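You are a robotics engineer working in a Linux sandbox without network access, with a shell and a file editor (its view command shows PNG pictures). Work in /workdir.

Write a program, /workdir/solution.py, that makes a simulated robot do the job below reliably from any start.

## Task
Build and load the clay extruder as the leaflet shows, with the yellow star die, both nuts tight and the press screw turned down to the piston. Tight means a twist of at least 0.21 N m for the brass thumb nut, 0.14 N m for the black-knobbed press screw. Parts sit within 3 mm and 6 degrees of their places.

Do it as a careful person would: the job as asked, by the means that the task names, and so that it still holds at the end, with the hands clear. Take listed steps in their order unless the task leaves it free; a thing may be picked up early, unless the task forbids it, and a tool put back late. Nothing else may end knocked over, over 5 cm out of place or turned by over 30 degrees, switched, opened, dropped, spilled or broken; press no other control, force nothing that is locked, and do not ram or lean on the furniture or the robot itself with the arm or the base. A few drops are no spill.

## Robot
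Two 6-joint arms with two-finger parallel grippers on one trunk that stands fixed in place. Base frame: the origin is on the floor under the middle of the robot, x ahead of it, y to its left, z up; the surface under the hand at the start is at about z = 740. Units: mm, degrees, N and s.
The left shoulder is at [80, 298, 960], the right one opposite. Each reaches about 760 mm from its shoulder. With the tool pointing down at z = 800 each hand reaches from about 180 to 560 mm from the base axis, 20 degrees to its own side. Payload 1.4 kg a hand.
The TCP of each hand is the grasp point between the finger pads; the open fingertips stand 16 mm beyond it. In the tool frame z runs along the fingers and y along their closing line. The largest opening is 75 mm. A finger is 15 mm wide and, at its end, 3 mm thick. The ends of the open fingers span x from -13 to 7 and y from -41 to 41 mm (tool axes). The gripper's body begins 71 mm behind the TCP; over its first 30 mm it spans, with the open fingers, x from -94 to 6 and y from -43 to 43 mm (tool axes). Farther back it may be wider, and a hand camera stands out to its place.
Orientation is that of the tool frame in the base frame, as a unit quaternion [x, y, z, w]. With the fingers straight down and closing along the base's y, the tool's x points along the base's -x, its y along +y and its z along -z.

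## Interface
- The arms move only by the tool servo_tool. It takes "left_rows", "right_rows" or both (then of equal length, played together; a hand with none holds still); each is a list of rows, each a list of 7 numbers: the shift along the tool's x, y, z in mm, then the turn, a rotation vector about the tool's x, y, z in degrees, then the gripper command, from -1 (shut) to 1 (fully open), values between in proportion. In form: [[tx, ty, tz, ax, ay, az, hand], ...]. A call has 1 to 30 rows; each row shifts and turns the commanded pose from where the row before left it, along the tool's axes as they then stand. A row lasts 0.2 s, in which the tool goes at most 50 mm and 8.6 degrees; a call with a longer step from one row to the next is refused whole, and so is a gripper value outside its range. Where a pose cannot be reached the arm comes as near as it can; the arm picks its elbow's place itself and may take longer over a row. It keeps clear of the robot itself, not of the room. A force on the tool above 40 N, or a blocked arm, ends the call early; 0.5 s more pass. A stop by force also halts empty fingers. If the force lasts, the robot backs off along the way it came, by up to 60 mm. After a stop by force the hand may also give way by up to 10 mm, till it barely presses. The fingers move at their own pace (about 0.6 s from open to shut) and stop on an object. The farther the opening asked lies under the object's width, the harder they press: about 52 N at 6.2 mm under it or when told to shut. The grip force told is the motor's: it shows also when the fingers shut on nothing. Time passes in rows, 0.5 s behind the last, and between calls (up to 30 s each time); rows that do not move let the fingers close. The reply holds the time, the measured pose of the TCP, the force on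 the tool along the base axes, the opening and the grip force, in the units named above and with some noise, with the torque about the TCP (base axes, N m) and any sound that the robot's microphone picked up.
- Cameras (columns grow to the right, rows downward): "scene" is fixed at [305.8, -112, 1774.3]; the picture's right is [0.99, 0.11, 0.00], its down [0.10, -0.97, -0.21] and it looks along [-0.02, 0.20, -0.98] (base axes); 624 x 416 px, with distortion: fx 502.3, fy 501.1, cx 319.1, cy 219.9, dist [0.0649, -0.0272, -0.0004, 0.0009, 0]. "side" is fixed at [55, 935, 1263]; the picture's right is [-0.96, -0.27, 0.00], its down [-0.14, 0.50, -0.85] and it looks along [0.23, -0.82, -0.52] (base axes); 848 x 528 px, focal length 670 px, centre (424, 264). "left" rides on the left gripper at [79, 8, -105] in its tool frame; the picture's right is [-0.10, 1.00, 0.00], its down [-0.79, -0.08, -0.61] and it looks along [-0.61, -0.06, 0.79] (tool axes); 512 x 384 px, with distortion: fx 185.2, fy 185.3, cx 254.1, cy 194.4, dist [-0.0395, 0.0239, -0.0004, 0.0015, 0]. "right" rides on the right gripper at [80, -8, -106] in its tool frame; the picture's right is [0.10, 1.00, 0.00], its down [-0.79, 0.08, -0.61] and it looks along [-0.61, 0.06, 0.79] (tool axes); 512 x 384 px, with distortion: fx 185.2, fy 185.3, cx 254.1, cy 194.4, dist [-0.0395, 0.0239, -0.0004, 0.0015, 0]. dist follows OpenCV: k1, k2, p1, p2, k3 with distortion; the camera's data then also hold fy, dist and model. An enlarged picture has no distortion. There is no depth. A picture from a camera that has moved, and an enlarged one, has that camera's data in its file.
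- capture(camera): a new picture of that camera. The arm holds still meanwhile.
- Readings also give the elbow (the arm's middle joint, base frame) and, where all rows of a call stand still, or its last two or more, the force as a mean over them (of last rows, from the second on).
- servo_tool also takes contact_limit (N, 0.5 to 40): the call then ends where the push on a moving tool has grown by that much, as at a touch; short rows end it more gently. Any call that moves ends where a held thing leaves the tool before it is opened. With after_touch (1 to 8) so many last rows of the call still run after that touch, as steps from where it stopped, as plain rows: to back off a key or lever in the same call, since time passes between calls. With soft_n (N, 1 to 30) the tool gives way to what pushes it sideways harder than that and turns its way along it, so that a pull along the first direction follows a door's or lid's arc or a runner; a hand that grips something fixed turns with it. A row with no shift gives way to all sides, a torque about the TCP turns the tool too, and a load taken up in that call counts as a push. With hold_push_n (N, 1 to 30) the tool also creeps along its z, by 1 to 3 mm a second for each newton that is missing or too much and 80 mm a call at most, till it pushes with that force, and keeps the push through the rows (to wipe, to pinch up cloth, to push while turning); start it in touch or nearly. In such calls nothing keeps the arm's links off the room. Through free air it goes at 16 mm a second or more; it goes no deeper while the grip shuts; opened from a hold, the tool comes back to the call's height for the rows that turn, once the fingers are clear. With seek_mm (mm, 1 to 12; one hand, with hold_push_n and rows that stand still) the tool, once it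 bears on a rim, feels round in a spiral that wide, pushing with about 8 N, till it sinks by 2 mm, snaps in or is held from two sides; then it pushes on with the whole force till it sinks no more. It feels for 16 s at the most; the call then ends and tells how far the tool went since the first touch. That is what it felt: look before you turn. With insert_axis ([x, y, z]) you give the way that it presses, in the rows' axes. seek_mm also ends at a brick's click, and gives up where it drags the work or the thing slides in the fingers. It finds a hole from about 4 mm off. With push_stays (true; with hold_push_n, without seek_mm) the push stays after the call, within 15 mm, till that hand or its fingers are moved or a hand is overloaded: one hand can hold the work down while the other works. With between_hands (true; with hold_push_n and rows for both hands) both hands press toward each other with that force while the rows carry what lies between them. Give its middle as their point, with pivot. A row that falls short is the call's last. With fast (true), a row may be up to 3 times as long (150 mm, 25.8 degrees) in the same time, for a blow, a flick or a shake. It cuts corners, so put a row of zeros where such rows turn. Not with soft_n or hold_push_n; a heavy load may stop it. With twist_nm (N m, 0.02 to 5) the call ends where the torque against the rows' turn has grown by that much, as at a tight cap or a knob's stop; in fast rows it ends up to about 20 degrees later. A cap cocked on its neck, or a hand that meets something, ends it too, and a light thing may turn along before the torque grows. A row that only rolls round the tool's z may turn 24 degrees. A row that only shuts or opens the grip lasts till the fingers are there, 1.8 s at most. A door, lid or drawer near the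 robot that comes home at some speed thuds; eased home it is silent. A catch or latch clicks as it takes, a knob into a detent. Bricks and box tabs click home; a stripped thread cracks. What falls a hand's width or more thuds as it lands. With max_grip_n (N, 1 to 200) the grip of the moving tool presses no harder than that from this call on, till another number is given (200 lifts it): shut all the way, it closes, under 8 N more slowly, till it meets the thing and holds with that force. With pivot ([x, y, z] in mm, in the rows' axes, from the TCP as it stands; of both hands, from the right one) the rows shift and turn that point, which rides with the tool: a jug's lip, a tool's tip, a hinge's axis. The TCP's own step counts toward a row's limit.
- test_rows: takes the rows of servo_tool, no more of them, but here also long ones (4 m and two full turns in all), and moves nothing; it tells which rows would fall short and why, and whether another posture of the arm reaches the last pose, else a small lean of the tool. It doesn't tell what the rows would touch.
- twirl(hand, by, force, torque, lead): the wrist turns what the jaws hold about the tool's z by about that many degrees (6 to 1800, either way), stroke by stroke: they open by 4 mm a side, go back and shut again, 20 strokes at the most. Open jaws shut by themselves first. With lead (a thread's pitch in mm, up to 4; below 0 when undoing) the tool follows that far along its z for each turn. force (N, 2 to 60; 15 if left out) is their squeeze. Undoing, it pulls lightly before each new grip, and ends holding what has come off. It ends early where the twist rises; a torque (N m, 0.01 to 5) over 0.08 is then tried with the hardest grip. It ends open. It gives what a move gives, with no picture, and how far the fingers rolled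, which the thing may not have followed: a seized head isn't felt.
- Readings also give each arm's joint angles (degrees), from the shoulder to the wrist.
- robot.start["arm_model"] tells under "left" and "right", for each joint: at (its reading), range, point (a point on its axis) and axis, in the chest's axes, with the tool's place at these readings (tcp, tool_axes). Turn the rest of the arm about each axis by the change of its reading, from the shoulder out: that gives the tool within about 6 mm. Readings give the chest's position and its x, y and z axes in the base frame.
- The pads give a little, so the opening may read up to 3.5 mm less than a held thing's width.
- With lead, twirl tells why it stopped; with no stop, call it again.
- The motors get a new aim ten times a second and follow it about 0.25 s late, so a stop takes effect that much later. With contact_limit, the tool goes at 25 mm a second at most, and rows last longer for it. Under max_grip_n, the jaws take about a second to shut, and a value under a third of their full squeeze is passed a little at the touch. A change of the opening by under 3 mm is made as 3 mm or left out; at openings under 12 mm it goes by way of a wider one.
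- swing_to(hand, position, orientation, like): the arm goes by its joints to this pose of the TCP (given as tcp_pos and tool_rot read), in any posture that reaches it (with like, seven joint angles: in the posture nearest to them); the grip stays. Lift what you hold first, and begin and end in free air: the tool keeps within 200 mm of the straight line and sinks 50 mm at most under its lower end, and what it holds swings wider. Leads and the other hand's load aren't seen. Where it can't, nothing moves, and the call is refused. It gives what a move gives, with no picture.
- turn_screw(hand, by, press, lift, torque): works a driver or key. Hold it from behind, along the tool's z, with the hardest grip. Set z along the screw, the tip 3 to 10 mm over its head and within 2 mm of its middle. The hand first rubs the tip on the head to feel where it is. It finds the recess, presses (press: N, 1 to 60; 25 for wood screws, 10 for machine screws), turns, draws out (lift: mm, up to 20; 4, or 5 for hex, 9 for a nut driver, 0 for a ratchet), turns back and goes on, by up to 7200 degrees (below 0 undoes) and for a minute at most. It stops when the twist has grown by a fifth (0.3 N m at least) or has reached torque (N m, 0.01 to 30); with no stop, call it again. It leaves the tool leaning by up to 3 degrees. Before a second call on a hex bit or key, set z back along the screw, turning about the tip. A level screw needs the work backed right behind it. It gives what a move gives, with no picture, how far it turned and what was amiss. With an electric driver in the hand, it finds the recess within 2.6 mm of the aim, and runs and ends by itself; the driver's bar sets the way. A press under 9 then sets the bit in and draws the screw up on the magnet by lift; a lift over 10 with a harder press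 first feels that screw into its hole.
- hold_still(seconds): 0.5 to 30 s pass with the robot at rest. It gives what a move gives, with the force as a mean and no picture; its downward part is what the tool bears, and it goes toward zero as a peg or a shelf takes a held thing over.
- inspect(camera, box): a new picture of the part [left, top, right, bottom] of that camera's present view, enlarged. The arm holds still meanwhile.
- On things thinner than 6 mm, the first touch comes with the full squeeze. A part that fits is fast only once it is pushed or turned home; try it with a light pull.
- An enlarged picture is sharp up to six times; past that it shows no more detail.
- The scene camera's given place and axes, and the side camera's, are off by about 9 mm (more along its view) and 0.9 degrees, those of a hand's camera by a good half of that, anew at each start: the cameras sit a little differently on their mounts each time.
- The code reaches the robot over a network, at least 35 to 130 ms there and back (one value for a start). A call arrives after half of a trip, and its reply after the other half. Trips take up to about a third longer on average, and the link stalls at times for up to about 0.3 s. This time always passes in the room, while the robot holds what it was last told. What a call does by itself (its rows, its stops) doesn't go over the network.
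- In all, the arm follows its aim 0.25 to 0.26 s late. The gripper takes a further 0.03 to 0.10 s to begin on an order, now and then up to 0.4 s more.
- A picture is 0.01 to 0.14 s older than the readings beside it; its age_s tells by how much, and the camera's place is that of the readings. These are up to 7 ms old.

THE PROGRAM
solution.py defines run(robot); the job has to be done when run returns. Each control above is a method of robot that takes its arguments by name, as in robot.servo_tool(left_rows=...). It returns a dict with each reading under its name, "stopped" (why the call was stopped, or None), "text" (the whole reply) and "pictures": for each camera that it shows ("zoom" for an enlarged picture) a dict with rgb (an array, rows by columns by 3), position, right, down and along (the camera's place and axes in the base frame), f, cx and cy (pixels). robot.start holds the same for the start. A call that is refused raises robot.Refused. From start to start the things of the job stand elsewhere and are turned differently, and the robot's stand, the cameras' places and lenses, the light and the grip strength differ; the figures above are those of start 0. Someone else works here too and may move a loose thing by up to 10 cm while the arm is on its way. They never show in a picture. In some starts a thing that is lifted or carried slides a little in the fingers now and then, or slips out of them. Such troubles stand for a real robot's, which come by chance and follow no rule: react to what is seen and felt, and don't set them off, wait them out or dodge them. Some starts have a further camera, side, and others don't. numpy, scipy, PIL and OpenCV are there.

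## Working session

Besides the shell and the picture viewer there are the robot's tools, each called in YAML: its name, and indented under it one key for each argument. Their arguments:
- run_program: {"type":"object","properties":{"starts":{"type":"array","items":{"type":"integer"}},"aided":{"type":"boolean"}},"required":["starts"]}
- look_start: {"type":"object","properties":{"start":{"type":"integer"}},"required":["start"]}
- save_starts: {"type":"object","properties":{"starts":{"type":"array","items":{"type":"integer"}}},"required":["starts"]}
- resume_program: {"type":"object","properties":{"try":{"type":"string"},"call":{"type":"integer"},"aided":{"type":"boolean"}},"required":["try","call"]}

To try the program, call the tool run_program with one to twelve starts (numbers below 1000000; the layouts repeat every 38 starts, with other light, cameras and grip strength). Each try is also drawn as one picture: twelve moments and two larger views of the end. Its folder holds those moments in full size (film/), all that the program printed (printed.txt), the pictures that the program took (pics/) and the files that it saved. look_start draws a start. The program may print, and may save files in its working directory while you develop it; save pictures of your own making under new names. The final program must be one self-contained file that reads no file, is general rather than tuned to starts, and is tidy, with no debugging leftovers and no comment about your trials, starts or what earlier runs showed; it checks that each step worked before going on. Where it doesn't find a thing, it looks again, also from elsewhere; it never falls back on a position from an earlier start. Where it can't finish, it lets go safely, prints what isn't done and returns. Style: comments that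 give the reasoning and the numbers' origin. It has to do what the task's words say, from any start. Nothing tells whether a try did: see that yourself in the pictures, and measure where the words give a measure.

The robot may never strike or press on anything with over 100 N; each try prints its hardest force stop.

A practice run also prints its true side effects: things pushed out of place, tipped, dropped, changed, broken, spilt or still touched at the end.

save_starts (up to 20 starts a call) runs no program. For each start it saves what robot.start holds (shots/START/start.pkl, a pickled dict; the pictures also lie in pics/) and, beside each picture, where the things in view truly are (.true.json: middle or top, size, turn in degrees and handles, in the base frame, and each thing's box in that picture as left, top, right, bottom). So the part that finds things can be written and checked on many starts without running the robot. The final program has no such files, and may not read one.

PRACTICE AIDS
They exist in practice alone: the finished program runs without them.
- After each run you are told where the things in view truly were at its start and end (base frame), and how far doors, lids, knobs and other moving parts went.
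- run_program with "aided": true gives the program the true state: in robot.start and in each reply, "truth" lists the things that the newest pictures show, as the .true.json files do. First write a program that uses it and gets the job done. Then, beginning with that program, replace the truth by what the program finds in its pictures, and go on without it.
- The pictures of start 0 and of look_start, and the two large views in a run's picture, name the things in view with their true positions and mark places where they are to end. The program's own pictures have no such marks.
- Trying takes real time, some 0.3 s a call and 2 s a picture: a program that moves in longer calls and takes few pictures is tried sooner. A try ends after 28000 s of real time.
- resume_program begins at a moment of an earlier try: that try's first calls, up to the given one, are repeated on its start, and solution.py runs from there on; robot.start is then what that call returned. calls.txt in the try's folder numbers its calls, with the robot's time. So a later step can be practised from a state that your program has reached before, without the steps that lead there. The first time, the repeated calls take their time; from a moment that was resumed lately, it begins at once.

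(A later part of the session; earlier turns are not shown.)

```bash
cd /workdir; sed -n 441,875p src/80_job.py; cat src/90_run.py
```

```text
                move = length * Rz(yaw)[:3, 0]
                if clearance(np.c_[skin + move, np.zeros(len(skin))], things) < 0:
                    break
                if length % 30 == 0:
                    place = settled(part.kind, shift(*move) @ part.place, self.stand)
                    x, y, _ = apply(place, part.kind.centre)
                    worth = min(np.hypot(x, y), 180) / 10 - abs(x + 100) / 20
                    rated.append((worth - self.grip_cost(part.kind, place, things, 40), move))
        return best(rated, 20)

    def plan_push(self, part):
        """The arm and the poses of the shut fingers that push a part through its middle, or None."""
        skin, centre = apply(part.place, part.shape.skin), apply(part.place, part.kind.centre)
        low, lift = skin[:, 2].min(), self.lift_for(part.kind, part.place)
        for move in self.shoves(part):
            way, plans = move / norm(move), []
            rear = centre + way * ((skin - centre) @ way).min()
            for arm, z in product(self.arms, (low + 7, min(centre[2] + 3, low + 18))):
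                spots = np.linspace(rear - 14 * way, rear + move - 5 * way, int(norm(move) / 15) + 2)
                sites = [Site(arm, Poke, shift(*spot[:2], z), lift * (n in (0, len(spots) - 1)),
                              self.things(part if n else None), play=0) for n, spot in enumerate(spots)]
                if push := best_push(sites):
                    plans.append((-push[0], (arm, push[1])))
            if plans:
                say('PUSH', part.kind.name, centre, move, max(p[0] for p in plans))
                return best(plans, 1)[0]

    def push(self, part):
        """Pushes a part that no grip reaches a little way off, and finds it again."""
        if not (plan := self.plan_push(part)):
            self.loose.remove(part)     # perhaps it was seen wrongly
            raise Setback(f"no hand gets at the {part.kind.name}")
        (arm, tools), lift = plan, self.lift_for(part.kind, part.place)
        self.only(arm)
        arm.grip(0, max_grip_n=15)
        self.travel(arm, arm.joints(shift(z=lift) @ tools[0]))
        self.loose.remove(part)
        arm.failures.append(tools[0])
        self.slide(arm, shift(z=20) @ tools[0])
        arm.settle(shift(z=20) @ tools[0], (2, 2, 3))
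        self.slide(arm, tools[0], 10)
        for tool in (*tools[1:], tools[-2]):
            arm.go(arm.joints(tool), pace=5)
        self.lift(arm, lift)
        self.survey(part.kind)

    def hemmed_in(self, part):
        """Whether the stack will have grown in the way of every easy grip when the part is due."""
        things = [*self.fixtures, *self.clutter, self.stand, *self.stack_before(LAST_STEP[part.kind])]
        return norm((part.middle - self.stand.middle)[:2]) < 220 and self.grip_cost(part.kind, part.place, things, 14) == 14

    def clear_ahead(self, step):
        """Moves the parts of later steps away from the stand while they can still be reached."""
        for part in [part for part in self.loose if part.kind is not step.kind]:
            while self.cleared.count(part.kind) < 4 and self.hemmed_in(part):
                self.cleared.append(part.kind)
                if way := self.next_leg(part, LAST_STEP[part.kind], aside=True):
                    self.take(*way)

    def fetch(self, step):
        """Gets a part into a grip that serves at its seat, laying it down on the way if need be."""
        self.clear_ahead(step)
        for _ in range(7):
            parts = [part for part in self.loose if part.kind is step.kind]
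            if not parts:
                raise Setback(f"the {step.kind.name} is not to be seen")
            part = min(parts, key=lambda part: norm(part.place[:3, 3] - step.spot[:3, 3]))
            if not (way := self.next_leg(part, step)):
                self.push(part)
            elif self.take(*way):
                return
        raise Setback(f"the {step.kind.name} does not come into a good grip")

    def move_stand(self, place):
        for part in self.built[1:]:
            part.place = place @ inv(self.stand.place) @ part.place
        self.stand.place = place

    def find_stand(self, arm, region, elsewhere=True):
        """Measures the stand, if possible from where the hand is, and returns the pictures with one of the region.

        From some sides little of the stand shows, so the parts that fit its rods closely are
        first fitted along with it.
        """
        held = [Thing(arm.held.shape, arm.tool @ arm.held.place)] if arm.held else []
        sight = arm.look([*self.things(), *held], None, region)
        rigid = [self.stand, *(part for part in self.built[1:] if part.kind in (HOLDER, SPACER, YOKE))]
        rough = Sight(sight.views, sight.camera, sight.doubt, [h for h in sight.hiders if h not in rigid])
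        found = rough.find(Group(*rigid), self.stand.place, spread(1, 1, .2, .05, .05, .5))
        if found.score < .55:
            pushed = rough.find(Group(*rigid), self.stand.place, spread(6, 6, .2, .05, .05, 4), wide=True)
            found = pushed if pushed.score > found.score + .08 else found
        say('  stand', found.score, found.count, untwist(found.pose))
        if found.score < .4 or found.count < 60:
            back = arm.q
            if not (elsewhere and self.view_from(arm, (-150, 0, 330), STAND.corners)):
                raise Setback("the stand is not where it was")
            sight = self.find_stand(arm, region, elsewhere=False)
            self.travel(arm, back)
            return sight
        sight.doubt = carried(found.cov, inv(sight.camera) @ found.pose)
        self.move_stand(found.pose)
        if len(rigid) > 1:
            self.move_stand(sight.find(STAND, found.pose, spread(.5, .5, .1, .02, .02, .3), self.stand).pose)
        return sight

    def find_seat(self, arm, step):
        """Where the held part has to go."""
        near = Thing(Shape(Box(35, 75, step.entry - 20, step.entry)), self.stand.place)
        sight = self.find_stand(arm, near.surround(0))
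        seat = self.stand.place @ step.spot
        for part in self.built[1:]:
            if part.kind is step.into:
                found = sight.find(part.shape, part.place, spread(.7, .7, .15, .1, .1, .4), part)
                seat[:3, 3] += seat[:3, :2] @ (inv(seat) @ found.pose)[:2, 3]
        say('  seat', untwist(self.stand.place), 'off', (inv(self.stand.place @ step.spot) @ seat)[:2, 3])
        return seat

    def aim(self, arm, planned, place):
        """The tool pose near the planned one that brings the held part to the place."""
        part = arm.held
        would = inv(place) @ planned @ part.place
        alike = 360 / len(part.kind.turns)
        yaw = heading(would) if part.kind.round else round(heading(would) / alike) * alike
        return place @ Rz(yaw) @ inv(part.place)

    def feel_in(self, arm, mouth, depth, reach=2.5):
        """Slides the held part to and fro over the mouth, pressing lightly; tells whether it sank in.

        The sweeps run along the arm's reach, each a little further to one side. The hand's height
        is known to 2 mm only, so over a shallow seat it first touches the rim to learn it.
        """
        part, axes = arm.held, arm.axes_at(mouth)

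        def foot():
            return (inv(axes) @ arm.tool @ part.place)[:3, 3]

        def press(spot, force, rows, yaw=0):
            tool = self.aim(arm, self.leg.end, pose(mouth[:3, :3], apply(axes, spot)) @ Rz(yaw))
            arm.bear(tool, axes[:3, :3] @ force, part.place[:3, 3], rows)
            say('  press', np.array(spot), np.array(force), 'foot', foot(), 'turn', untwist(tool @ inv(arm.tool))[3:], np.array(arm.reply['ft_force']))
            if norm(foot()[:2]) > (8.5 if part.kind in (SPACER, NUT) else 13):
                raise Setback(f"the {part.kind.name} slid off its seat")
            return foot()[2]

        if depth < SHALLOW:
            sunk = max(press((-RIM, 0, -5), (0, 0, 0), 5), -1.5) - .55 * depth
        else:
            sunk = -3
            if foot()[2] < sunk or press((0, 0, -6.5), (0, 0, 0), 5) < sunk:
                return True
        drag, way = (.6, 1) if depth < SHALLOW else (.3, -np.sign(foot()[0]))
        for sweep, side in enumerate(np.array((0, 1, 1, -1, -1, 2, 2, -2, -2, 0)) * reach / 3):
            end = reach * min(1 + sweep / 4, 1.6)
            for push in range(4):
                x, y, _ = foot()
                # A bar that doesn't slide may be on one rod only; a slight turn finds the other.
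                yaw = (0, 1.3, -1.3, 0)[push] * way * (part.kind in (HOLDER, YOKE) and sweep > 0)
                if press((way * end, 1.6 * side - .6 * y, -1), (way * drag, 0, -2.5), 3 if push else 5, yaw) < sunk:
                    return True
                if way * foot()[0] > .5 * end or drag == 3:
                    break
                drag = min(drag + (.15 if way * (foot()[0] - x) > 2.5 else .5), 3)     # once sliding, it runs on
            drag, way = .65 * drag + .25, -way
        return False

    def lower(self, arm, seat, goal, force):
        """Lets the held part down to a height over its seat, and there draws it toward the middle."""
        part, pull = arm.held, np.zeros(2)

        def foot():
            return (inv(seat) @ arm.tool @ part.place)[:3, 3]

        for _ in range(14):
            before = foot()[2]
            to = max(goal, before - 16)
            push = seat[:3, :3] @ (*pull, -force * (to == goal))
            arm.bear(self.aim(arm, self.leg.end, seat @ shift(z=to)), push, part.place[:3, 3],
                     int(abs(before - to) / 4) + 2)
            say('  lower', to, pull, foot(), np.array(arm.reply['ft_force']))
            if foot()[2] > to + (6 if to > goal else 2.6):
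                if not self.feel_in(arm, seat @ shift(z=max(foot()[2], goal + 5.6)), 6, 1.5):
                    if foot()[2] < goal + 5:    # perhaps it has only slid in the fingers; a look will tell
                        return
                    break
            elif to == goal:
                if norm(foot()[:2]) < 1 or norm(pull) > 1:
                    return
                pull -= .7 * foot()[:2] / norm(foot()[:2])
        raise Setback(f"the {part.kind.name} jams")

    def catch_thread(self, arm, seat):
        """Turns the held part a little, since it would tip off if let go before. A light pull tests it."""
        part = arm.held
        axis = seat @ shift(z=(inv(seat) @ arm.tool @ part.place)[2, 3])
        tools = [axis @ Rz(-yaw) @ inv(axis) @ self.aim(arm, self.leg.end, axis) for yaw in range(0, 26, 5)]
        arm.bear(tools[0], (0, 0, -2.5), part.place[:3, 3], 4)
        say('  centred', (inv(seat) @ arm.tool @ part.place)[:3, 3])
        arm.follow([arm.joints(tool) for tool in tools[1:]], pace=10, push=2)
        low = arm.tool[2, 3]
        arm.bear(shift(z=8.5) @ tools[-1], (0, 0, 0), PADS, 4)
        say('  pull', (inv(seat) @ axis)[:3, 3], (inv(seat) @ arm.tool @ part.place)[:3, 3], arm.tool[2, 3] - low)
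        if arm.tool[2, 3] > low + 3:
            raise Setback(f"the {part.kind.name} does not catch its thread")
        arm.bear(tools[-1], (0, 0, 0), PADS, 3)

    def insert(self, step):
        arm = self.leg.arm
        part, top = arm.held, max(ROD_TOP + 12, step.release + 25)
        seat, depth = self.stand.place @ step.spot, step.entry - step.release
        release = (inv(seat) @ self.leg.end @ inv(part.kind.grips[self.leg.grip]))[2, 3]

        def at(z):
            return self.aim(arm, self.leg.end, seat @ shift(z=z))

        extra = next((dz for dz in (14, 7) if strain(arm.rough_joints(at(top + dz))) < 8), 0)
        self.travel(arm, arm.joints(at(top + extra)))
        self.check_hand(arm)
        seat = self.find_seat(arm, step)
        if top > step.entry + 20:
            arm.settle(at(top), (2.5, 1.5, 5), part.place)
            self.slide(arm, at(step.entry + 12))
            self.check_hand(arm)
            seat = self.find_seat(arm, step)
        aside = arm.axes_at(seat)[:3, 0] * -RIM * (depth < SHALLOW)
        arm.settle(shift(*aside) @ at(step.entry + 6), (2.5, .7, 4), part.place)
        entered = self.feel_in(arm, seat @ shift(z=step.entry), depth)
        if entered and step.entry > ROD_NECK > step.release:
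            entered = self.feel_in(arm, seat @ shift(z=ROD_NECK), 6, 1.5)
        if part.kind.pitch:
            self.catch_thread(arm, seat)
        elif entered or depth < SHALLOW:    # in a shallow seat it can't fall, and a look will tell
            self.lower(arm, self.stand.place @ step.spot, release, 1.5 * (release < step.seat + 3))
        else:
            raise Setback(f"the {part.kind.name} does not go in")
        tool = arm.tool
        self.leave(arm)
        self.slide(arm, shift(z=25) @ tool)
        self.confirm(arm, part, step)
        self.slide(arm, shift(z=max(25, top - release - 10)) @ tool, 35)

    def confirm(self, arm, part, step):
        """Counts the part as built in, if a picture shows it at its seat."""
        seat = step.spot @ shift(z=step.release if part.kind.pitch else step.seat)
        left = inv(self.stand.place @ seat) @ part.place
        part.place = self.stand.place @ seat @ shift(*left[:2, 3]) @ Rz(heading(left))
        sight = self.find_stand(arm, part.surround(12))
        found = sight.find(part.shape, part.place, spread(1.5, 1.5, 1.5, 2, 2, 1 + part.kind.spin), part, wide=True)
        if found.count > 20 and found.score < .4:
            askew = sight.find(part.shape, part.place, spread(4, 4, 3, 15, 15, 1 + part.kind.spin), part, wide=True)
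            found = askew if askew.score > found.score + .1 else found
        off = inv(self.stand.place @ seat) @ found.pose
        say('placed', part.kind.name, arm.width, found.score, found.count, untwist(off))
        part.place = found.pose
        if found.count > 20:        # the barrel may hide the slug
            if found.score < .25:
                self.loose.remove(part)
                raise Setback(f"the {part.kind.name} did not stay at its seat")
            slack = 2.5 if part.kind.pitch or part.kind is SLUG else 1
            turned = not part.kind.round and min(abs(heading(off @ T)) for T in part.kind.turns) > 4
            if turned or norm(off[:2, 3]) > 2.8 * slack or abs(off[2, 3]) > 2 * slack or lean(off) > 2.5 * slack:
                raise Setback(f"the {part.kind.name} does not sit right")
        self.loose.remove(part)
        self.built.append(part)
        part.place = self.stand.place @ seat @ Rz(heading(off) if part.kind.round else 0)

    def landed(self, step):
        """Whether a part that left the fingers early has slid into its seat by itself."""
        seat = Part(step.kind, self.stand.place @ step.spot @ shift(z=step.seat))
        near = [part for part in self.loose if part.kind is step.kind and norm(part.middle - seat.middle) < 5]
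        if near and not step.kind.pitch and self.view_from(self.arms[0], (-150, 0, 300), seat.surround(40)):
            with suppress(Setback):
                self.confirm(self.arms[0], near[0], step)
                return True
        return False

    def plan_strokes(self, part, step):
        """The arm and the grip that best turn the part, and the headings of one stroke."""
        kind, plans = part.kind, []
        for arm in self.arms:
            site = Site(arm, kind, shift(*part.place[:2, 3], step.seat + 1), 25, self.things(part),
                        play=12, slant=42, steepest=100)
            if stroke := best_stroke(site, np.flatnonzero(kind.widths == kind.width), STROKE // 15):
                plans.append((stroke[0] + 2 * (arm is not self.leg.arm), arm, *stroke[1:]))
        if not plans:
            raise Setback(f"no hand can turn the {kind.name}")
        cost, arm, grip, first = min(plans, key=lambda plan: plan[0])
        say('STROKES', arm.name, cost, untwist(kind.grips[grip] @ DOWN), first)
        return arm, kind.grips[grip], np.linspace(first, first - STROKE, 17)

    def find_on_thread(self, arm, part):
        """Finds the part anew, since each stroke may push the loose stand a little.
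        Its height follows from the turns more exactly than from a picture."""
        found = self.look_at(arm, part).find(part.shape, part.place, spread(1.5, 1.5, 1, .3, .3, part.kind.spin),
                                             part, wide=True)
        say('STROKE seen', found.score, untwist(inv(self.stand.place @ shift(y=round(part.place[1, 3] / 57) * 57)) @ found.pose), part.place[2, 3] - self.stand.place[2, 3])
        if found.score < .3:
            if self.doubts(part.middle):    # missed twice: it has come off
                self.built.remove(part)
            self.doubted.append(part.middle)
            raise Setback(f"the {part.kind.name} is not on its thread")
        part.place = shift(*found.pose[:2, 3], part.place[2, 3]) @ Rz(heading(found.pose))

    def thread(self, step):
        """Turns the part down stroke by stroke till it meets its seat, and tightens it."""
        part, kind = self.built[-1], step.kind
        arm, grip, headings = self.plan_strokes(part, step)

        def tool(yaw, above=0):
            return shift(*part.place[:3, 3]) @ Rz(yaw) @ shift(z=above) @ grip

        self.only(arm)
        arm.opening = kind.width + 14
        self.travel(arm, arm.joints(tool(headings[0]) @ shift(z=-42)))
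        self.find_on_thread(arm, part)
        arm.settle(tool(headings[0]) @ shift(z=-25), (3, 2, 5), tries=2)
        arm.go(arm.joints(tool(headings[0], 2)), pace=12)
        stalled = False
        for _ in range(int(2 * 360 / STROKE * (step.release - step.seat) / kind.pitch)):
            self.find_on_thread(arm, part)
            above = part.place[2, 3] - self.stand.place[2, 3] - step.seat
            if stalled and above < 1.8:
                break
            arm.settle(tool(headings[0]), (3, 3, 1.7), tries=2)
            say('    begin', (arm.tool @ inv(grip) - part.place)[:3, 3])
            arm.grip(0, max_grip_n=kind.turning_grip)
            path = [arm.joints(tool(yaw)) for yaw in headings]
            try:
                arm.follow(path[1:], pace=14, push=1.5 * (above > step.release - step.seat - 3), twist_nm=.15)
                stalled = False
            except Setback:
                stalled = True
            say('    end', (arm.tool @ inv(grip) - part.place)[:3, 3], heading(arm.tool @ inv(grip)) - headings[0], arm.width, stalled, np.array(arm.reply['ft_force']), np.array(arm.reply['ft_torque']))
            done = int(np.argmin([norm(q - arm.q) for q in path]))
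            part.place = shift(z=-min(above, kind.pitch * (headings[0] - headings[done]) / 360)) @ part.place
            arm.grip(kind.width + 14)
            # The way back is raised: open fingers that rub on the yoke would turn the whole stand.
            back = [tool(yaw, 4) for yaw in headings[1:done][::-1]] + [tool(headings[0])]
            arm.follow([arm.joints(T) for T in back], pace=14)
        else:
            raise Setback(f"the {kind.name} does not come down")
        checkpoint(self, 'threaded')
        self.tighten(arm, part, [tool(yaw) for yaw in np.arange(headings[2], headings[-1], -1)])
        arm.go(arm.joints(arm.tool @ shift(z=-42)), pace=12)

    def tighten(self, arm, part, tools):
        """Turns on in small steps, with the hardest grip, until the twist is enough."""
        arm.go(arm.joints(tools[0]), pace=10)
        arm.settle(tools[0], (2.5, 2.5, 1.7), tries=3)
        arm.grip(0, max_grip_n=200)
        for before, tool in zip(tools, tools[1:]):
            q = arm.joints(tool)
            step = 10 * (q - arm.joints(before))
            arm.send([arm.lead(q, step)])
            torque = arm.twist_on(apply(part.place, part.kind.head), step)[5]
            say('   tight', torque, heading(arm.tool @ inv(tools[0])), arm.width, np.array(arm.reply['ft_force']), np.array(arm.reply['ft_torque']))
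            if torque > part.kind.tight:
                break
        self.let_go(arm)
        if torque < part.kind.tight:
            raise Setback(f"the {part.kind.name} does not get tight")

    def back_off(self, arm):
        """Takes the hand straight up, till it and its load are above what stands near."""
        points = [apply(arm.tool, (0, 0, FINGER_Z[-1]))]
        if arm.held:
            points += list(apply(arm.tool @ arm.held.place, arm.held.shape.corners))
        tops = [apply(t.place, t.shape.corners)[:, 2].max() for t in (*self.loose, *self.built)
                if norm(t.middle[:2] - points[0][:2]) < t.shape.reach + 50]
        rise = max(tops, default=30) + 12 - np.min(points, 0)[2]
        if rise > 3:
            self.lift(arm, rise)

    def recover(self, keep):
        """Frees both hands after a setback. A part that is still held is kept, or else put back."""
        for arm in self.arms:
            if arm.held and not arm.grips(arm.held.kind.widths[self.leg.grip]):
                arm.held = None
            if not arm.held and arm.opening == 0:
                self.let_go(arm)
            try:
                self.back_off(arm)
            except Stuck:
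                if not arm.held:
                    raise
                self.leave(arm)
                self.back_off(arm)
            if arm.held and not keep:
                self.set_down(arm, self.leg.start)

    def carry_out(self, number, step):
        """Does one of the leaflet's steps, and starts it over after each setback."""
        for attempt in range(10):
            try:
                self.aimed_at = None
                if attempt:
                    self.recover(keep=attempt % 2 and self.inserting)
                due, holding = len(self.built) <= number, any(arm.held for arm in self.arms)
                if not holding and (attempt or self.anything_moved()):
                    self.survey(step.kind if due else None)
                if due and not self.landed(step):
                    if not holding:
                        self.inserting = False
                        self.fetch(step)
                    self.inserting = True
                    self.insert(step)
                    self.aimed_at = None
                if step.kind.pitch:
                    self.thread(step)
                return True
            except Setback as trouble:
                print(f"Setback with the {step.kind.name}: {trouble}.")
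                say('SETBACK', trouble)
                if self.aimed_at is not None:
                    self.leg.arm.failures.append(self.aimed_at)
        return False

    def prepare(self):
        self.find_bench()
        self.survey()
        for arm in self.arms[::-1]:
            self.calibrate(arm)
        self.fixtures[1].place = arm.model.shoulder @ inv(SHOULDERS[arm.name])
        checkpoint(self, 'prepared')

    def finish(self):
        """Puts down what is still held and takes both hands clear."""
        for _ in range(3):
            try:
                self.recover(keep=False)
                for arm in self.arms:
                    self.park(arm)
                return
            except Setback as trouble:
                print(f"Setback while clearing the hands: {trouble}.")


def run(robot):
    job, done = Job(robot), 0
    try:
        job.prepare()
        while done < len(STEPS) and job.carry_out(done + 1, STEPS[done]):
            done += 1
    except Setback as trouble:
        print(f"Could not begin: {trouble}.")
    job.finish()
    if done < len(STEPS):
        print("Not done:", ", ".join(step.kind.name for step in STEPS[done:]))
```

```bash
cd /workdir; cat src/45_hand.py src/50_parts.py
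```

```text
# ------------------------------------------------------------ the hand's bulk

# A finger is a wedge, measured in pictures (tool axes): at each z, its back edge's x and its thickness.
FINGER_Z = (-67, -60, -52, -48, -38, -20, 1, 15.7)
FINGER_BACK = (-97, -97, -97, -80, -60, -40, -20, -6.5)
FINGER_THICK = (25, 25, 22, 21, 17.5, 11, 7, 3)
FINGER_FRONT = 6.3


@lru_cache
def finger_shape(width):
    """Both fingers as stacks of boxes, a little too large, for what they hide."""
    boxes = []
    for z0, z1 in ((-60, -40), (-40, -20), (-20, -2), (-2, 8), (8, 17.5)):
        back, thick = np.interp(z0, FINGER_Z, FINGER_BACK) - 1, np.interp(z0, FINGER_Z, FINGER_THICK) + 2
        front = FINGER_FRONT + 1.5
        boxes += [Box((front - back) / 2, thick / 2, z0, z1, (front + back) / 2, y * (width + thick - 2) / 2)
                  for y in (-1, 1)]
    return Shape(*boxes)


def ball_grid(xs, ys, zs, radius):
    points = np.array(np.meshgrid(xs, ys, zs)).reshape(3, -1).T
    return np.c_[points, np.full(len(points), radius)]


@lru_cache
def hand_balls(width):
    """The hand as balls (x, y, z, radius) in the tool's frame; the fingers' are mere points."""
    balls = []
    for z in np.linspace(FINGER_Z[0], FINGER_Z[-1], 21):
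        back, thick = np.interp(z, FINGER_Z, FINGER_BACK), np.interp(z, FINGER_Z, FINGER_THICK)
        xs = np.linspace(back, FINGER_FRONT, int((FINGER_FRONT - back) / 6) + 2)
        for side in (-1, 1):
            balls.append(ball_grid(xs, side * (width / 2 + thick), z, 0))
            balls.append(ball_grid(xs[[0, -1]], side * (width / 2 + thick * np.array([0, .33, .67])), z, 0))
            balls.append(ball_grid(xs[1:-1:2], side * width / 2, z, 0))
    balls += [ball_grid(np.linspace(-87, 1, 10), np.linspace(-35, 35, 8), (-68, -78), 8),   # body
              ball_grid(-44, 0, np.linspace(-95, -185, 7), 31),                             # motor
              ball_grid(-80, (-12, 12), (-90, -105), 14),                                   # its plug
              ball_grid(np.linspace(-10, 75, 10), (-4, 4), -121, 8),                        # stalk
              ball_grid(88, (-8, 8), -116, 28)]                                             # camera
    return np.vstack(balls)


def arm_balls(frames, width):
    """The hand, the wrist's motors and the forearm as balls, for the arm's true frames."""
    hand = hand_balls(round(width))
    wrist = [apply(frames[4], (68, 0, 0)), *np.linspace(frames[2, :3, 3], frames[3, :3, 3], 5),
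             frames[4, :3, 3]]
    return np.vstack([np.c_[apply(frames[6], hand[:, :3]), hand[:, 3]], np.c_[wrist, np.full(7, 45)]])


def clearance(balls, things, enough=30):
    """The least gap between the balls and the things, counted up to enough."""
    points, radii = balls[:, :3], balls[:, 3]
    least = enough
    for thing in things:
        corners = apply(thing.place, thing.shape.corners)
        outside = np.maximum(corners.min(0) - points, points - corners.max(0))
        near = np.maximum(np.maximum(outside[:, 0], outside[:, 1]), outside[:, 2]) - radii < least
        if near.any():
            least = min(least, (thing.distance(points[near]) - radii[near]).min())
    return least


# ------------------------------------------------------------------ the parts

class Kind:
    """A kind of part: its shape, which has its origin in the middle of its foot, and how to grip it.

    The fingers close along y, on one of the widths in holds. Their tips reach down to one of
    the heights given with it, which leave the part's lower end free for what it goes into.
    The part looks the same in so many turns about its axis as alike says. Side is its
    lean when tipped over, and spin how much a turn about its axis shows in a picture.
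    """

    def __init__(self, name, shape, colour, weight, holds, ends=None, alike=24, two_ended=False,
                 squeeze=200, offsets=(0,), side=90, centre=None, spin=.1, pitch=0, turning_grip=0, tight=0):
        self.name, self.shape, self.colour, self.weight, self.squeeze = name, shape, colour, weight, squeeze
        self.width, self.round, self.two_ended = max(holds), alike == 24, two_ended
        self.turns, self.side, self.spin = np.array([Rz(360 / alike * k) for k in range(alike)]), Rx(side), spin
        self.pitch, self.turning_grip, self.tight = pitch, turning_grip, tight
        self.head = shape.solids[0].middle      # the middle of its bulk
        self.centre = self.head if centre is None else np.array([0, 0, centre])     # of its mass
        pads = []
        for (width, tips), tilt, x in product(holds.items(), np.arange(-120, 121, 7.5), offsets):
            # A tilt lets a corner of the fingertips dip lower.
            corner = np.radians(min(abs(tilt), 45))
            dip = (FINGER_Z[-1] - PADS[2]) * np.cos(corner) + FINGER_FRONT * np.sin(corner)
            for rank, tip in enumerate(tips):
                at, cost = shift(x, 0, tip + dip) @ Ry(-tilt) @ DOWN, rank + abs(x) / (2 if self.round else 20)
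                pads.append((at, width, cost))
                if not two_ended and abs(tilt) <= 60:       # for a part that lies upside down
                    pads.append((self.flipped(np.eye(4)) @ at if width == self.width else at @ DOWN, width, cost + 2))
        if ends:
            pads += [(shift(0, ends[1], self.head[2]) @ Rx(90) @ Rz(yaw), ends[0], 5) for yaw in (0, 180)]
        grips = []
        for at, width, cost in pads:
            tool, hand = at @ shift(z=-PADS[2]), hand_balls(round(width) + 6)
            if ((shape.distance(apply(tool, hand[:, :3])) - hand[:, 3]).min() > 2.2
                    and shape.distance(apply(at, [(0, 0, 2)]))[0] < 1):
                grips.append((tool, width, cost))
        self.grips, self.widths, self.grip_costs = map(np.array, zip(*grips))

    @cached_property
    def lies(self):
        """Ways in which the part may lie, some 20 degrees apart."""
        yaws = [0] if self.round else range(0, 360 // len(self.turns), 20)
        flat = [np.eye(4)] if self.two_ended else [np.eye(4), Rx(180)]
        return ([Rz(yaw) @ T for T in flat for yaw in yaws]
                + [Rz(yaw) @ self.side for yaw in range(0, 180 if self.two_ended else 360, 22)])

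    def lies_like(self, place):
        """The ways of lying that could be mistaken for this one from afar."""
        axes = pose(place[:3, :3])
        ways = [axes] if self.two_ended else [axes, axes @ Rx(180)]
        return ways + [T for T in self.lies if self.round and lean(T) % 180 < 1 and norm(T[2] - axes[2]) > .1]

    @cached_property
    def inside(self):
        """Points all through the part's bulk."""
        bulk = self.shape.solids[0]
        points = np.random.default_rng(0).uniform(bulk.low, bulk.high, (300, 3))
        return points[np.all([bulk.distance(points) < -1, *(h.distance(points) > 1 for h in self.shape.holes)], 0)]

    @cached_property
    def disc(self):
        """Level offsets from the part's middle that stay on the part."""
        a = np.arange(24) * np.pi / 12
        return self.width * np.c_[np.cos(a), np.sin(a), 0 * a] * np.tile([.15, .3, .45], 8)[:, None]

    def flipped(self, place):
        """The place with the part's bulk turned end for end."""
        return place @ shift(z=2 * self.head[2]) @ Rx(180)

    def alike(self, place):
        """All poses that come to the same as this one. Those of a tipped round part begin with its y level."""
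        ends = [T for T in (place, self.flipped(place)) if lean(T) < 135] if self.two_ended else [place]
        if self.round and 8 < lean(place) < 172:
            ends = [T @ Rz(np.degrees(np.arctan2(-T[2, 1], -T[2, 0]))) for T in ends]
        return np.vstack([T @ self.turns for T in ends])


# A colour is a list of ranges of the three numbers in Survey.colours, measured in all kinds of
# light. Glare bleaches brass and clay, the piston's top is glossy, and steel mirrors anything.
ANY = [((-9, -9, -9), (9, 9, 9))]
PALE, DULL = [((-.15, -.15, -.22), (.17, .15, 9))], [((-.15, -.15, -9), (.17, .15, .1))]
BLACK = [((-.15, -.15, -9), (.25, .15, -.47))]
YELLOW, RED = [((-.12, -9, -.15), (.14, -.04, 9))], [((.12, -.18, -.5), (9, .15, 9))]
BRASS = [((-.1, -9, -9), (.45, -.45, 9)), ((-.1, -9, .17), (.15, .03, 9))]
TERRACOTTA = [((.28, -.55, -.7), (.8, -.12, 9)), ((.1, -.55, .14), (.8, -.12, 9))]

KNOB_THICK = 14.3
TILE = Kind("white tile", tile_shape(), PALE, 1, {50: (4.5,)}, alike=4, two_ended=True)
HOLDER = Kind("die holder", holder_shape(), PALE, 2.3, {58: (2.2,)}, alike=2, offsets=range(-48, 29, 4))
DIE = Kind("yellow star die", puck_shape(23, 13, 1, 1), YELLOW, .4, {46: (6.2,)}, (13, 14), two_ended=True)
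BARREL = Kind("barrel", barrel_shape(), ANY, 1.5, {55: (35, 44)}, (60, 22))
SLUG = Kind("clay slug", puck_shape(19, 40, 2.4, 2.7), TERRACOTTA, 1, {38: (24,)}, (40, 4), two_ended=True, squeeze=15)
PISTON = Kind("piston", puck_shape(19.3, 24, 1.3, 1.4), DULL, .4, {38.6: (13.5,)}, (24, 4), two_ended=True)
SPACER = Kind("spacer", spacer_shape(), ANY, .9, {15.6: (48, 57)}, two_ended=True, offsets=(0, 3, -3))
YOKE = Kind("yoke", yoke_shape(), RED, 4, {36: (2,)}, alike=2, offsets=(0, -20, 20))
NUT = Kind("thumb nut", nut_shape(), BRASS, .7, {29: (5, 2, -1, 7.5)}, (10, 15), pitch=1.25, turning_grip=30, tight=.48)
SCREW = Kind("press screw", screw_shape(), BLACK, .8, {44: (57, 54), 11: (32, 25)}, (KNOB_THICK, 19.2), side=74, centre=42, spin=18,
             pitch=1.75, turning_grip=16, tight=.36)

# The leaflet's steps. The heights follow from the parts' sizes: where a part's foot
# meets what it goes into or onto, where it is let go, and where it ends.
# Some go into a part that has play of its own, which is then measured, too.
Step = namedtuple("Step", "kind spot entry release seat into", defaults=[None])
STEPS = (Step(TILE, shift(), 12, 10, 10),
         Step(HOLDER, Rz(90), ROD_TOP, 42, 42),
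         Step(DIE, shift(), 54, 50, 50, HOLDER),
         Step(BARREL, shift(), 63, 54, 54, DIE),
         Step(SLUG, shift(), 114, 92.5, 63, BARREL),
         Step(PISTON, shift(), 114, 103, 103, BARREL),
         *(Step(SPACER, shift(y=y), ROD_TOP, 54, 54) for y in RODS),
         Step(YOKE, Rz(90), ROD_TOP, 128, 128),
         *(Step(NUT, shift(y=y), ROD_TOP, 145.3, 138) for y in RODS),
         Step(SCREW, shift(), 143, 137.6, 127, YOKE))
LAST_STEP = {step.kind: step for step in STEPS}


class Part(Thing):
    def __init__(self, kind, place, perched=False):
        super().__init__(kind.shape, place)
        self.kind, self.perched = kind, perched       # perched: lying on what is built


def floor_under(points, stand):
    """The height of the table, the board or the stand's plate under each point."""
    floor = TABLE
    for box, at in ((BOARD, np.eye(4)), (STAND.solids[0], stand.place)):
        off = abs((points - apply(at, box.middle)) @ at[:3, :2]) - (box.high - box.low)[:2] / 2
        inside = -np.maximum(off[..., 0], off[..., 1])
        # A step counts in full from 2.5 mm inside, since a part may lean against its side.
        floor = floor + (box.high[2] - box.low[2]) * np.clip(inside / 2.5, 0, 1)
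    return floor


def settled(kind, place, stand, slack=.1):
    """The place after the part has tipped about its centre of mass till it can sink no further.
    It stays as it is while that centre lies less than the slack beyond its support."""
    centre = apply(place, kind.centre)
    axes = place[:3, :3]
    tips = np.array([(0, 0, 0, x, y, 0) for x in (0, -1, 1) for y in (0, -1, 1)])
    for size in (4, 1, .25):
        for _ in range(12):
            tried = twist(size * tips)[:, :3, :3] @ axes
            skin = (kind.shape.skin[::2] - kind.centre) @ tried.transpose(0, 2, 1) + centre
            lifts = (floor_under(skin, stand) - skin[..., 2]).max(1)
            least = (lifts + slack * np.radians(size * norm(tips))).argmin()
            axes = tried[least]
            if least == 0:
                break
    return pose(axes, centre - axes @ kind.centre + (0, 0, lifts[least]))


def uneven(kind, place, stand):
    """Whether a part that lies about there may reach across a step of the floor."""
    skin = apply(place, kind.shape.skin[::5])
    return np.ptp(floor_under(skin + np.array([(4, 4, 0), (-4, -4, 0)])[:, None], stand)) > 1


def evidence(found):
    """Chance alone puts a quarter of the edge points on a step. Few things lie upside down."""
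    return (found.score - .25) * found.count * (.8 if lean(found.pose) > 135 else 1)


def grid(low, high, step):
    """Points on a level grid, at the height of low."""
    return np.array([(x, y, low[2]) for x, y in product(*(np.arange(low[i], high[i], step) for i in (0, 1)))])


def best(pairs, count):
    """The poses of highest merit among pairs of merit and pose."""
    return [place for _, place in sorted(pairs, key=lambda pair: -pair[0])[:count]]


def locate(sight, kind, spot, lies, stand, on_top=True, tries=200, keep=3):
    """Fits a part that is seen toward the spot, lying in one of the given ways.

    The spot is the middle of the part's bulk or, if on_top and the part lies flat, of its top.
    """
    shape, eye, to_camera = kind.shape, sight.camera[:3, 3], inv(sight.camera)

    def lay(place, point, through):
        """Slides the point along its line of sight till the part rests."""
        height = through[2]
        for _ in range(3):
            aim = eye + (through - eye) * (eye[2] - height) / (eye[2] - through[2])
            place = settled(kind, shift(*aim - apply(place, point)) @ place, stand, 4.5 if lean(place) % 180 < 1 else .1)
            height = apply(place, point)[2]
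        return place

    def doubt(place, along, yaw):
        tilt = 3 if lean(place) % 180 > 1 and uneven(kind, place, stand) else 1
        level = inv(place) @ shift(*apply(place, kind.head))
        cov = carried(spread(along, along, tilt / 3, tilt, tilt, yaw), level) + spread(.05, .05)
        if kind.round:
            cov[5], cov[:, 5], cov[5, 5] = 0, 0, kind.spin ** 2
        return cov

    def search(place, slack):
        cov = doubt(place, slack, 9)
        if kind is SPACER and on_top and lean(place) > 45:     # a lying tube's spot may be either end
            cov[2, 2] += 25 ** 2
        merit, found = sight.search(shape, to_camera @ place, cov, tries=tries)
        return merit, sight.camera @ found

    tops = [(on_top and lean(T) % 180 < 1) * T[2, :3] * (shape.solids[0].high - kind.head)[2] for T in lies]
    places = best([search(lay(T, kind.head + top, spot), 4) for T, top in zip(lies, tops)], keep)
    # Near a step, a few mm decide whether the part lies level or tips over it.
    tipped = []
    for place in places:
        head, known = apply(place, kind.head), [place]
        for offset in ((6, 6, 0), (-6, -6, 0), (6, -6, 0), (-6, 6, 0)) if uneven(kind, place, stand) else ():
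            other = settled(kind, shift(*offset) @ place, stand)
            if all(norm(other[:3, 2] - T[:3, 2]) > .12 for T in known):
                known.append(other)
                tipped.append(search(other, 5))
    fits = []
    for place in places + best(tipped, keep):
        guess = lay(place, kind.head, apply(place, kind.head))
        guess = guess if norm(guess[:3, 2] - place[:3, 2]) < .2 else place
        fits.append(sight.find(shape, guess, doubt(guess, 2, 5), wide=not on_top))
    return max(fits, key=evidence)


class Relief:
    """The height of the highest known thing over each square of the bench. Nothing stays on a rod's tip."""

    LOW, STEP = np.array([-300, -600]), 2

    def __init__(self, things):
        cells = np.indices((330, 600)).reshape(2, -1).T
        sky = np.c_[self.LOW + self.STEP * cells, np.full(len(cells), 500)]
        heights = np.full(len(cells), TABLE, np.float32)
        for thing in (GROUND, *things):
            near = np.flatnonzero(norm((sky - thing.middle)[:, :2]) < thing.shape.reach)
            start, way = apply(inv(thing.place), sky[near]), 1e-9 - thing.place[2:3, :3]
            for solid in thing.shape.solids:
                a, b = solid.span(start, way)
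                for hole in thing.shape.holes:
                    c, d = hole.span(start, way)
                    a = np.where((c < a + .1) & (d > a), d, a)
                hit = (a < b - .1) & (solid.high[0] - solid.low[0] > 9)
                heights[near[hit]] = np.maximum(heights[near[hit]], 500 - a[hit])
        self.heights = cv2.erode(heights.reshape(330, 600), np.ones((3, 3)))    # a part may lean against a side

    def under(self, points):
        cells = np.clip(np.round((points[..., :2] - self.LOW) / self.STEP).astype(int), 0, (329, 599))
        return self.heights[cells[..., 0], cells[..., 1]]

    def drop(self, kind, axes, spots):
        """The poses of a part that is lowered over each spot, without turning, till it touches."""
        skin = (kind.shape.skin[::len(kind.shape.skin) // 70] - kind.head) @ axes.T
        places = np.tile(pose(axes, -axes @ kind.head), (len(spots), 1, 1))
        places[:, :2, 3] += spots[:, :2]
        places[:, 2, 3] += (self.under(spots[:, None] + skin) - skin[:, 2]).max(1)
        return places

    def bears(self, kind, place):
        """Whether the part would stay so, since no tip of 10 degrees lets it sink by much."""
        tips = [Rz(yaw) @ Rx(10) @ Rz(-yaw) @ place for yaw in range(0, 360, 45)]
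        heights = [apply(self.drop(kind, T[:3, :3], apply(place, [kind.head]))[0], kind.centre)[2] for T in (place, *tips)]
        return min(heights) > heights[0] - 1.5


def rummage(sights, kind, spots, relief):
    """Fits a part that may lie over any of the spots, at any slant and on top of anything; best fit first.

    In one picture so free a search may take other things' edges for the part's. Pictures
    from several sides agree only on the part itself.
    """
    shape, random = kind.shape, np.random.default_rng(0)
    bare = [Sight(sight.views, sight.camera, sight.doubt, []) for sight in sights]
    spots = spots[np.argsort(norm(spots - spots.mean(0)))]

    def likeliest(sights, places, blur):
        merit = sum(sight.rate(shape, places, blur) for sight in sights)
        return merit.max(), places[merit.argmax()]

    def rested(place):
        return relief.drop(kind, place[:3, :3], apply(place, [kind.head]))[0]

    def doubt(place, along, tilt):
        cov = carried(spread(along, along, .7, tilt, tilt, tilt), inv(place) @ shift(*apply(place, kind.head)))
        if kind.round:
            cov[5], cov[:, 5], cov[5, 5] = 0, 0, kind.spin ** 2
        return cov

    slanted = [twist((0, 0, 0, *random.normal(size=3) * 15)) @ T for T in kind.lies * (12 if kind.round else 40)]
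    ways = [T[:3, :3] for T in kind.lies + slanted] + list(Rotation.random(200, 0).as_matrix())
    found = [likeliest(bare, relief.drop(kind, axes, spots), 2.5) for axes in ways]
    for count, along, tilt, blur in ((60, 2, 5, 2), (40, 1.5, 3.5, 1.3), (20, 1, 2, .8), (10, .5, 1, .5)):
        draws = np.vstack([np.zeros(6), random.normal(size=(400, 6))])
        found = [likeliest(sights, T @ twist(draws @ np.linalg.cholesky(doubt(T, along, tilt)).T), blur)
                 for T in (rested(T) if blur > 1 else T for T in best(found, count))]
    fits = []
    for place in best(found, 6):
        if len(sights) == 1:    # one picture tells the distance poorly
            place = sights[0].find(shape, rested(place), doubt(place, 2, 2), wide=True).pose
        seen = [sight.find(shape, place, doubt(place, 1, 2)) for sight in sights]
        count = sum(fit.count for fit in seen)
        score = sum(fit.score * fit.count for fit in seen) / max(count, 1)
        # An unsteady pose is less likely, but the part may lean on a rod.
        fits.append(Fit(kind.flipped(place) if kind.two_ended and lean(place) > 90 else place, seen[0].cov,
                        score * (1 if relief.bears(kind, place) else .8), count / len(seen)))
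    return sorted(fits, key=evidence, reverse=True)
```

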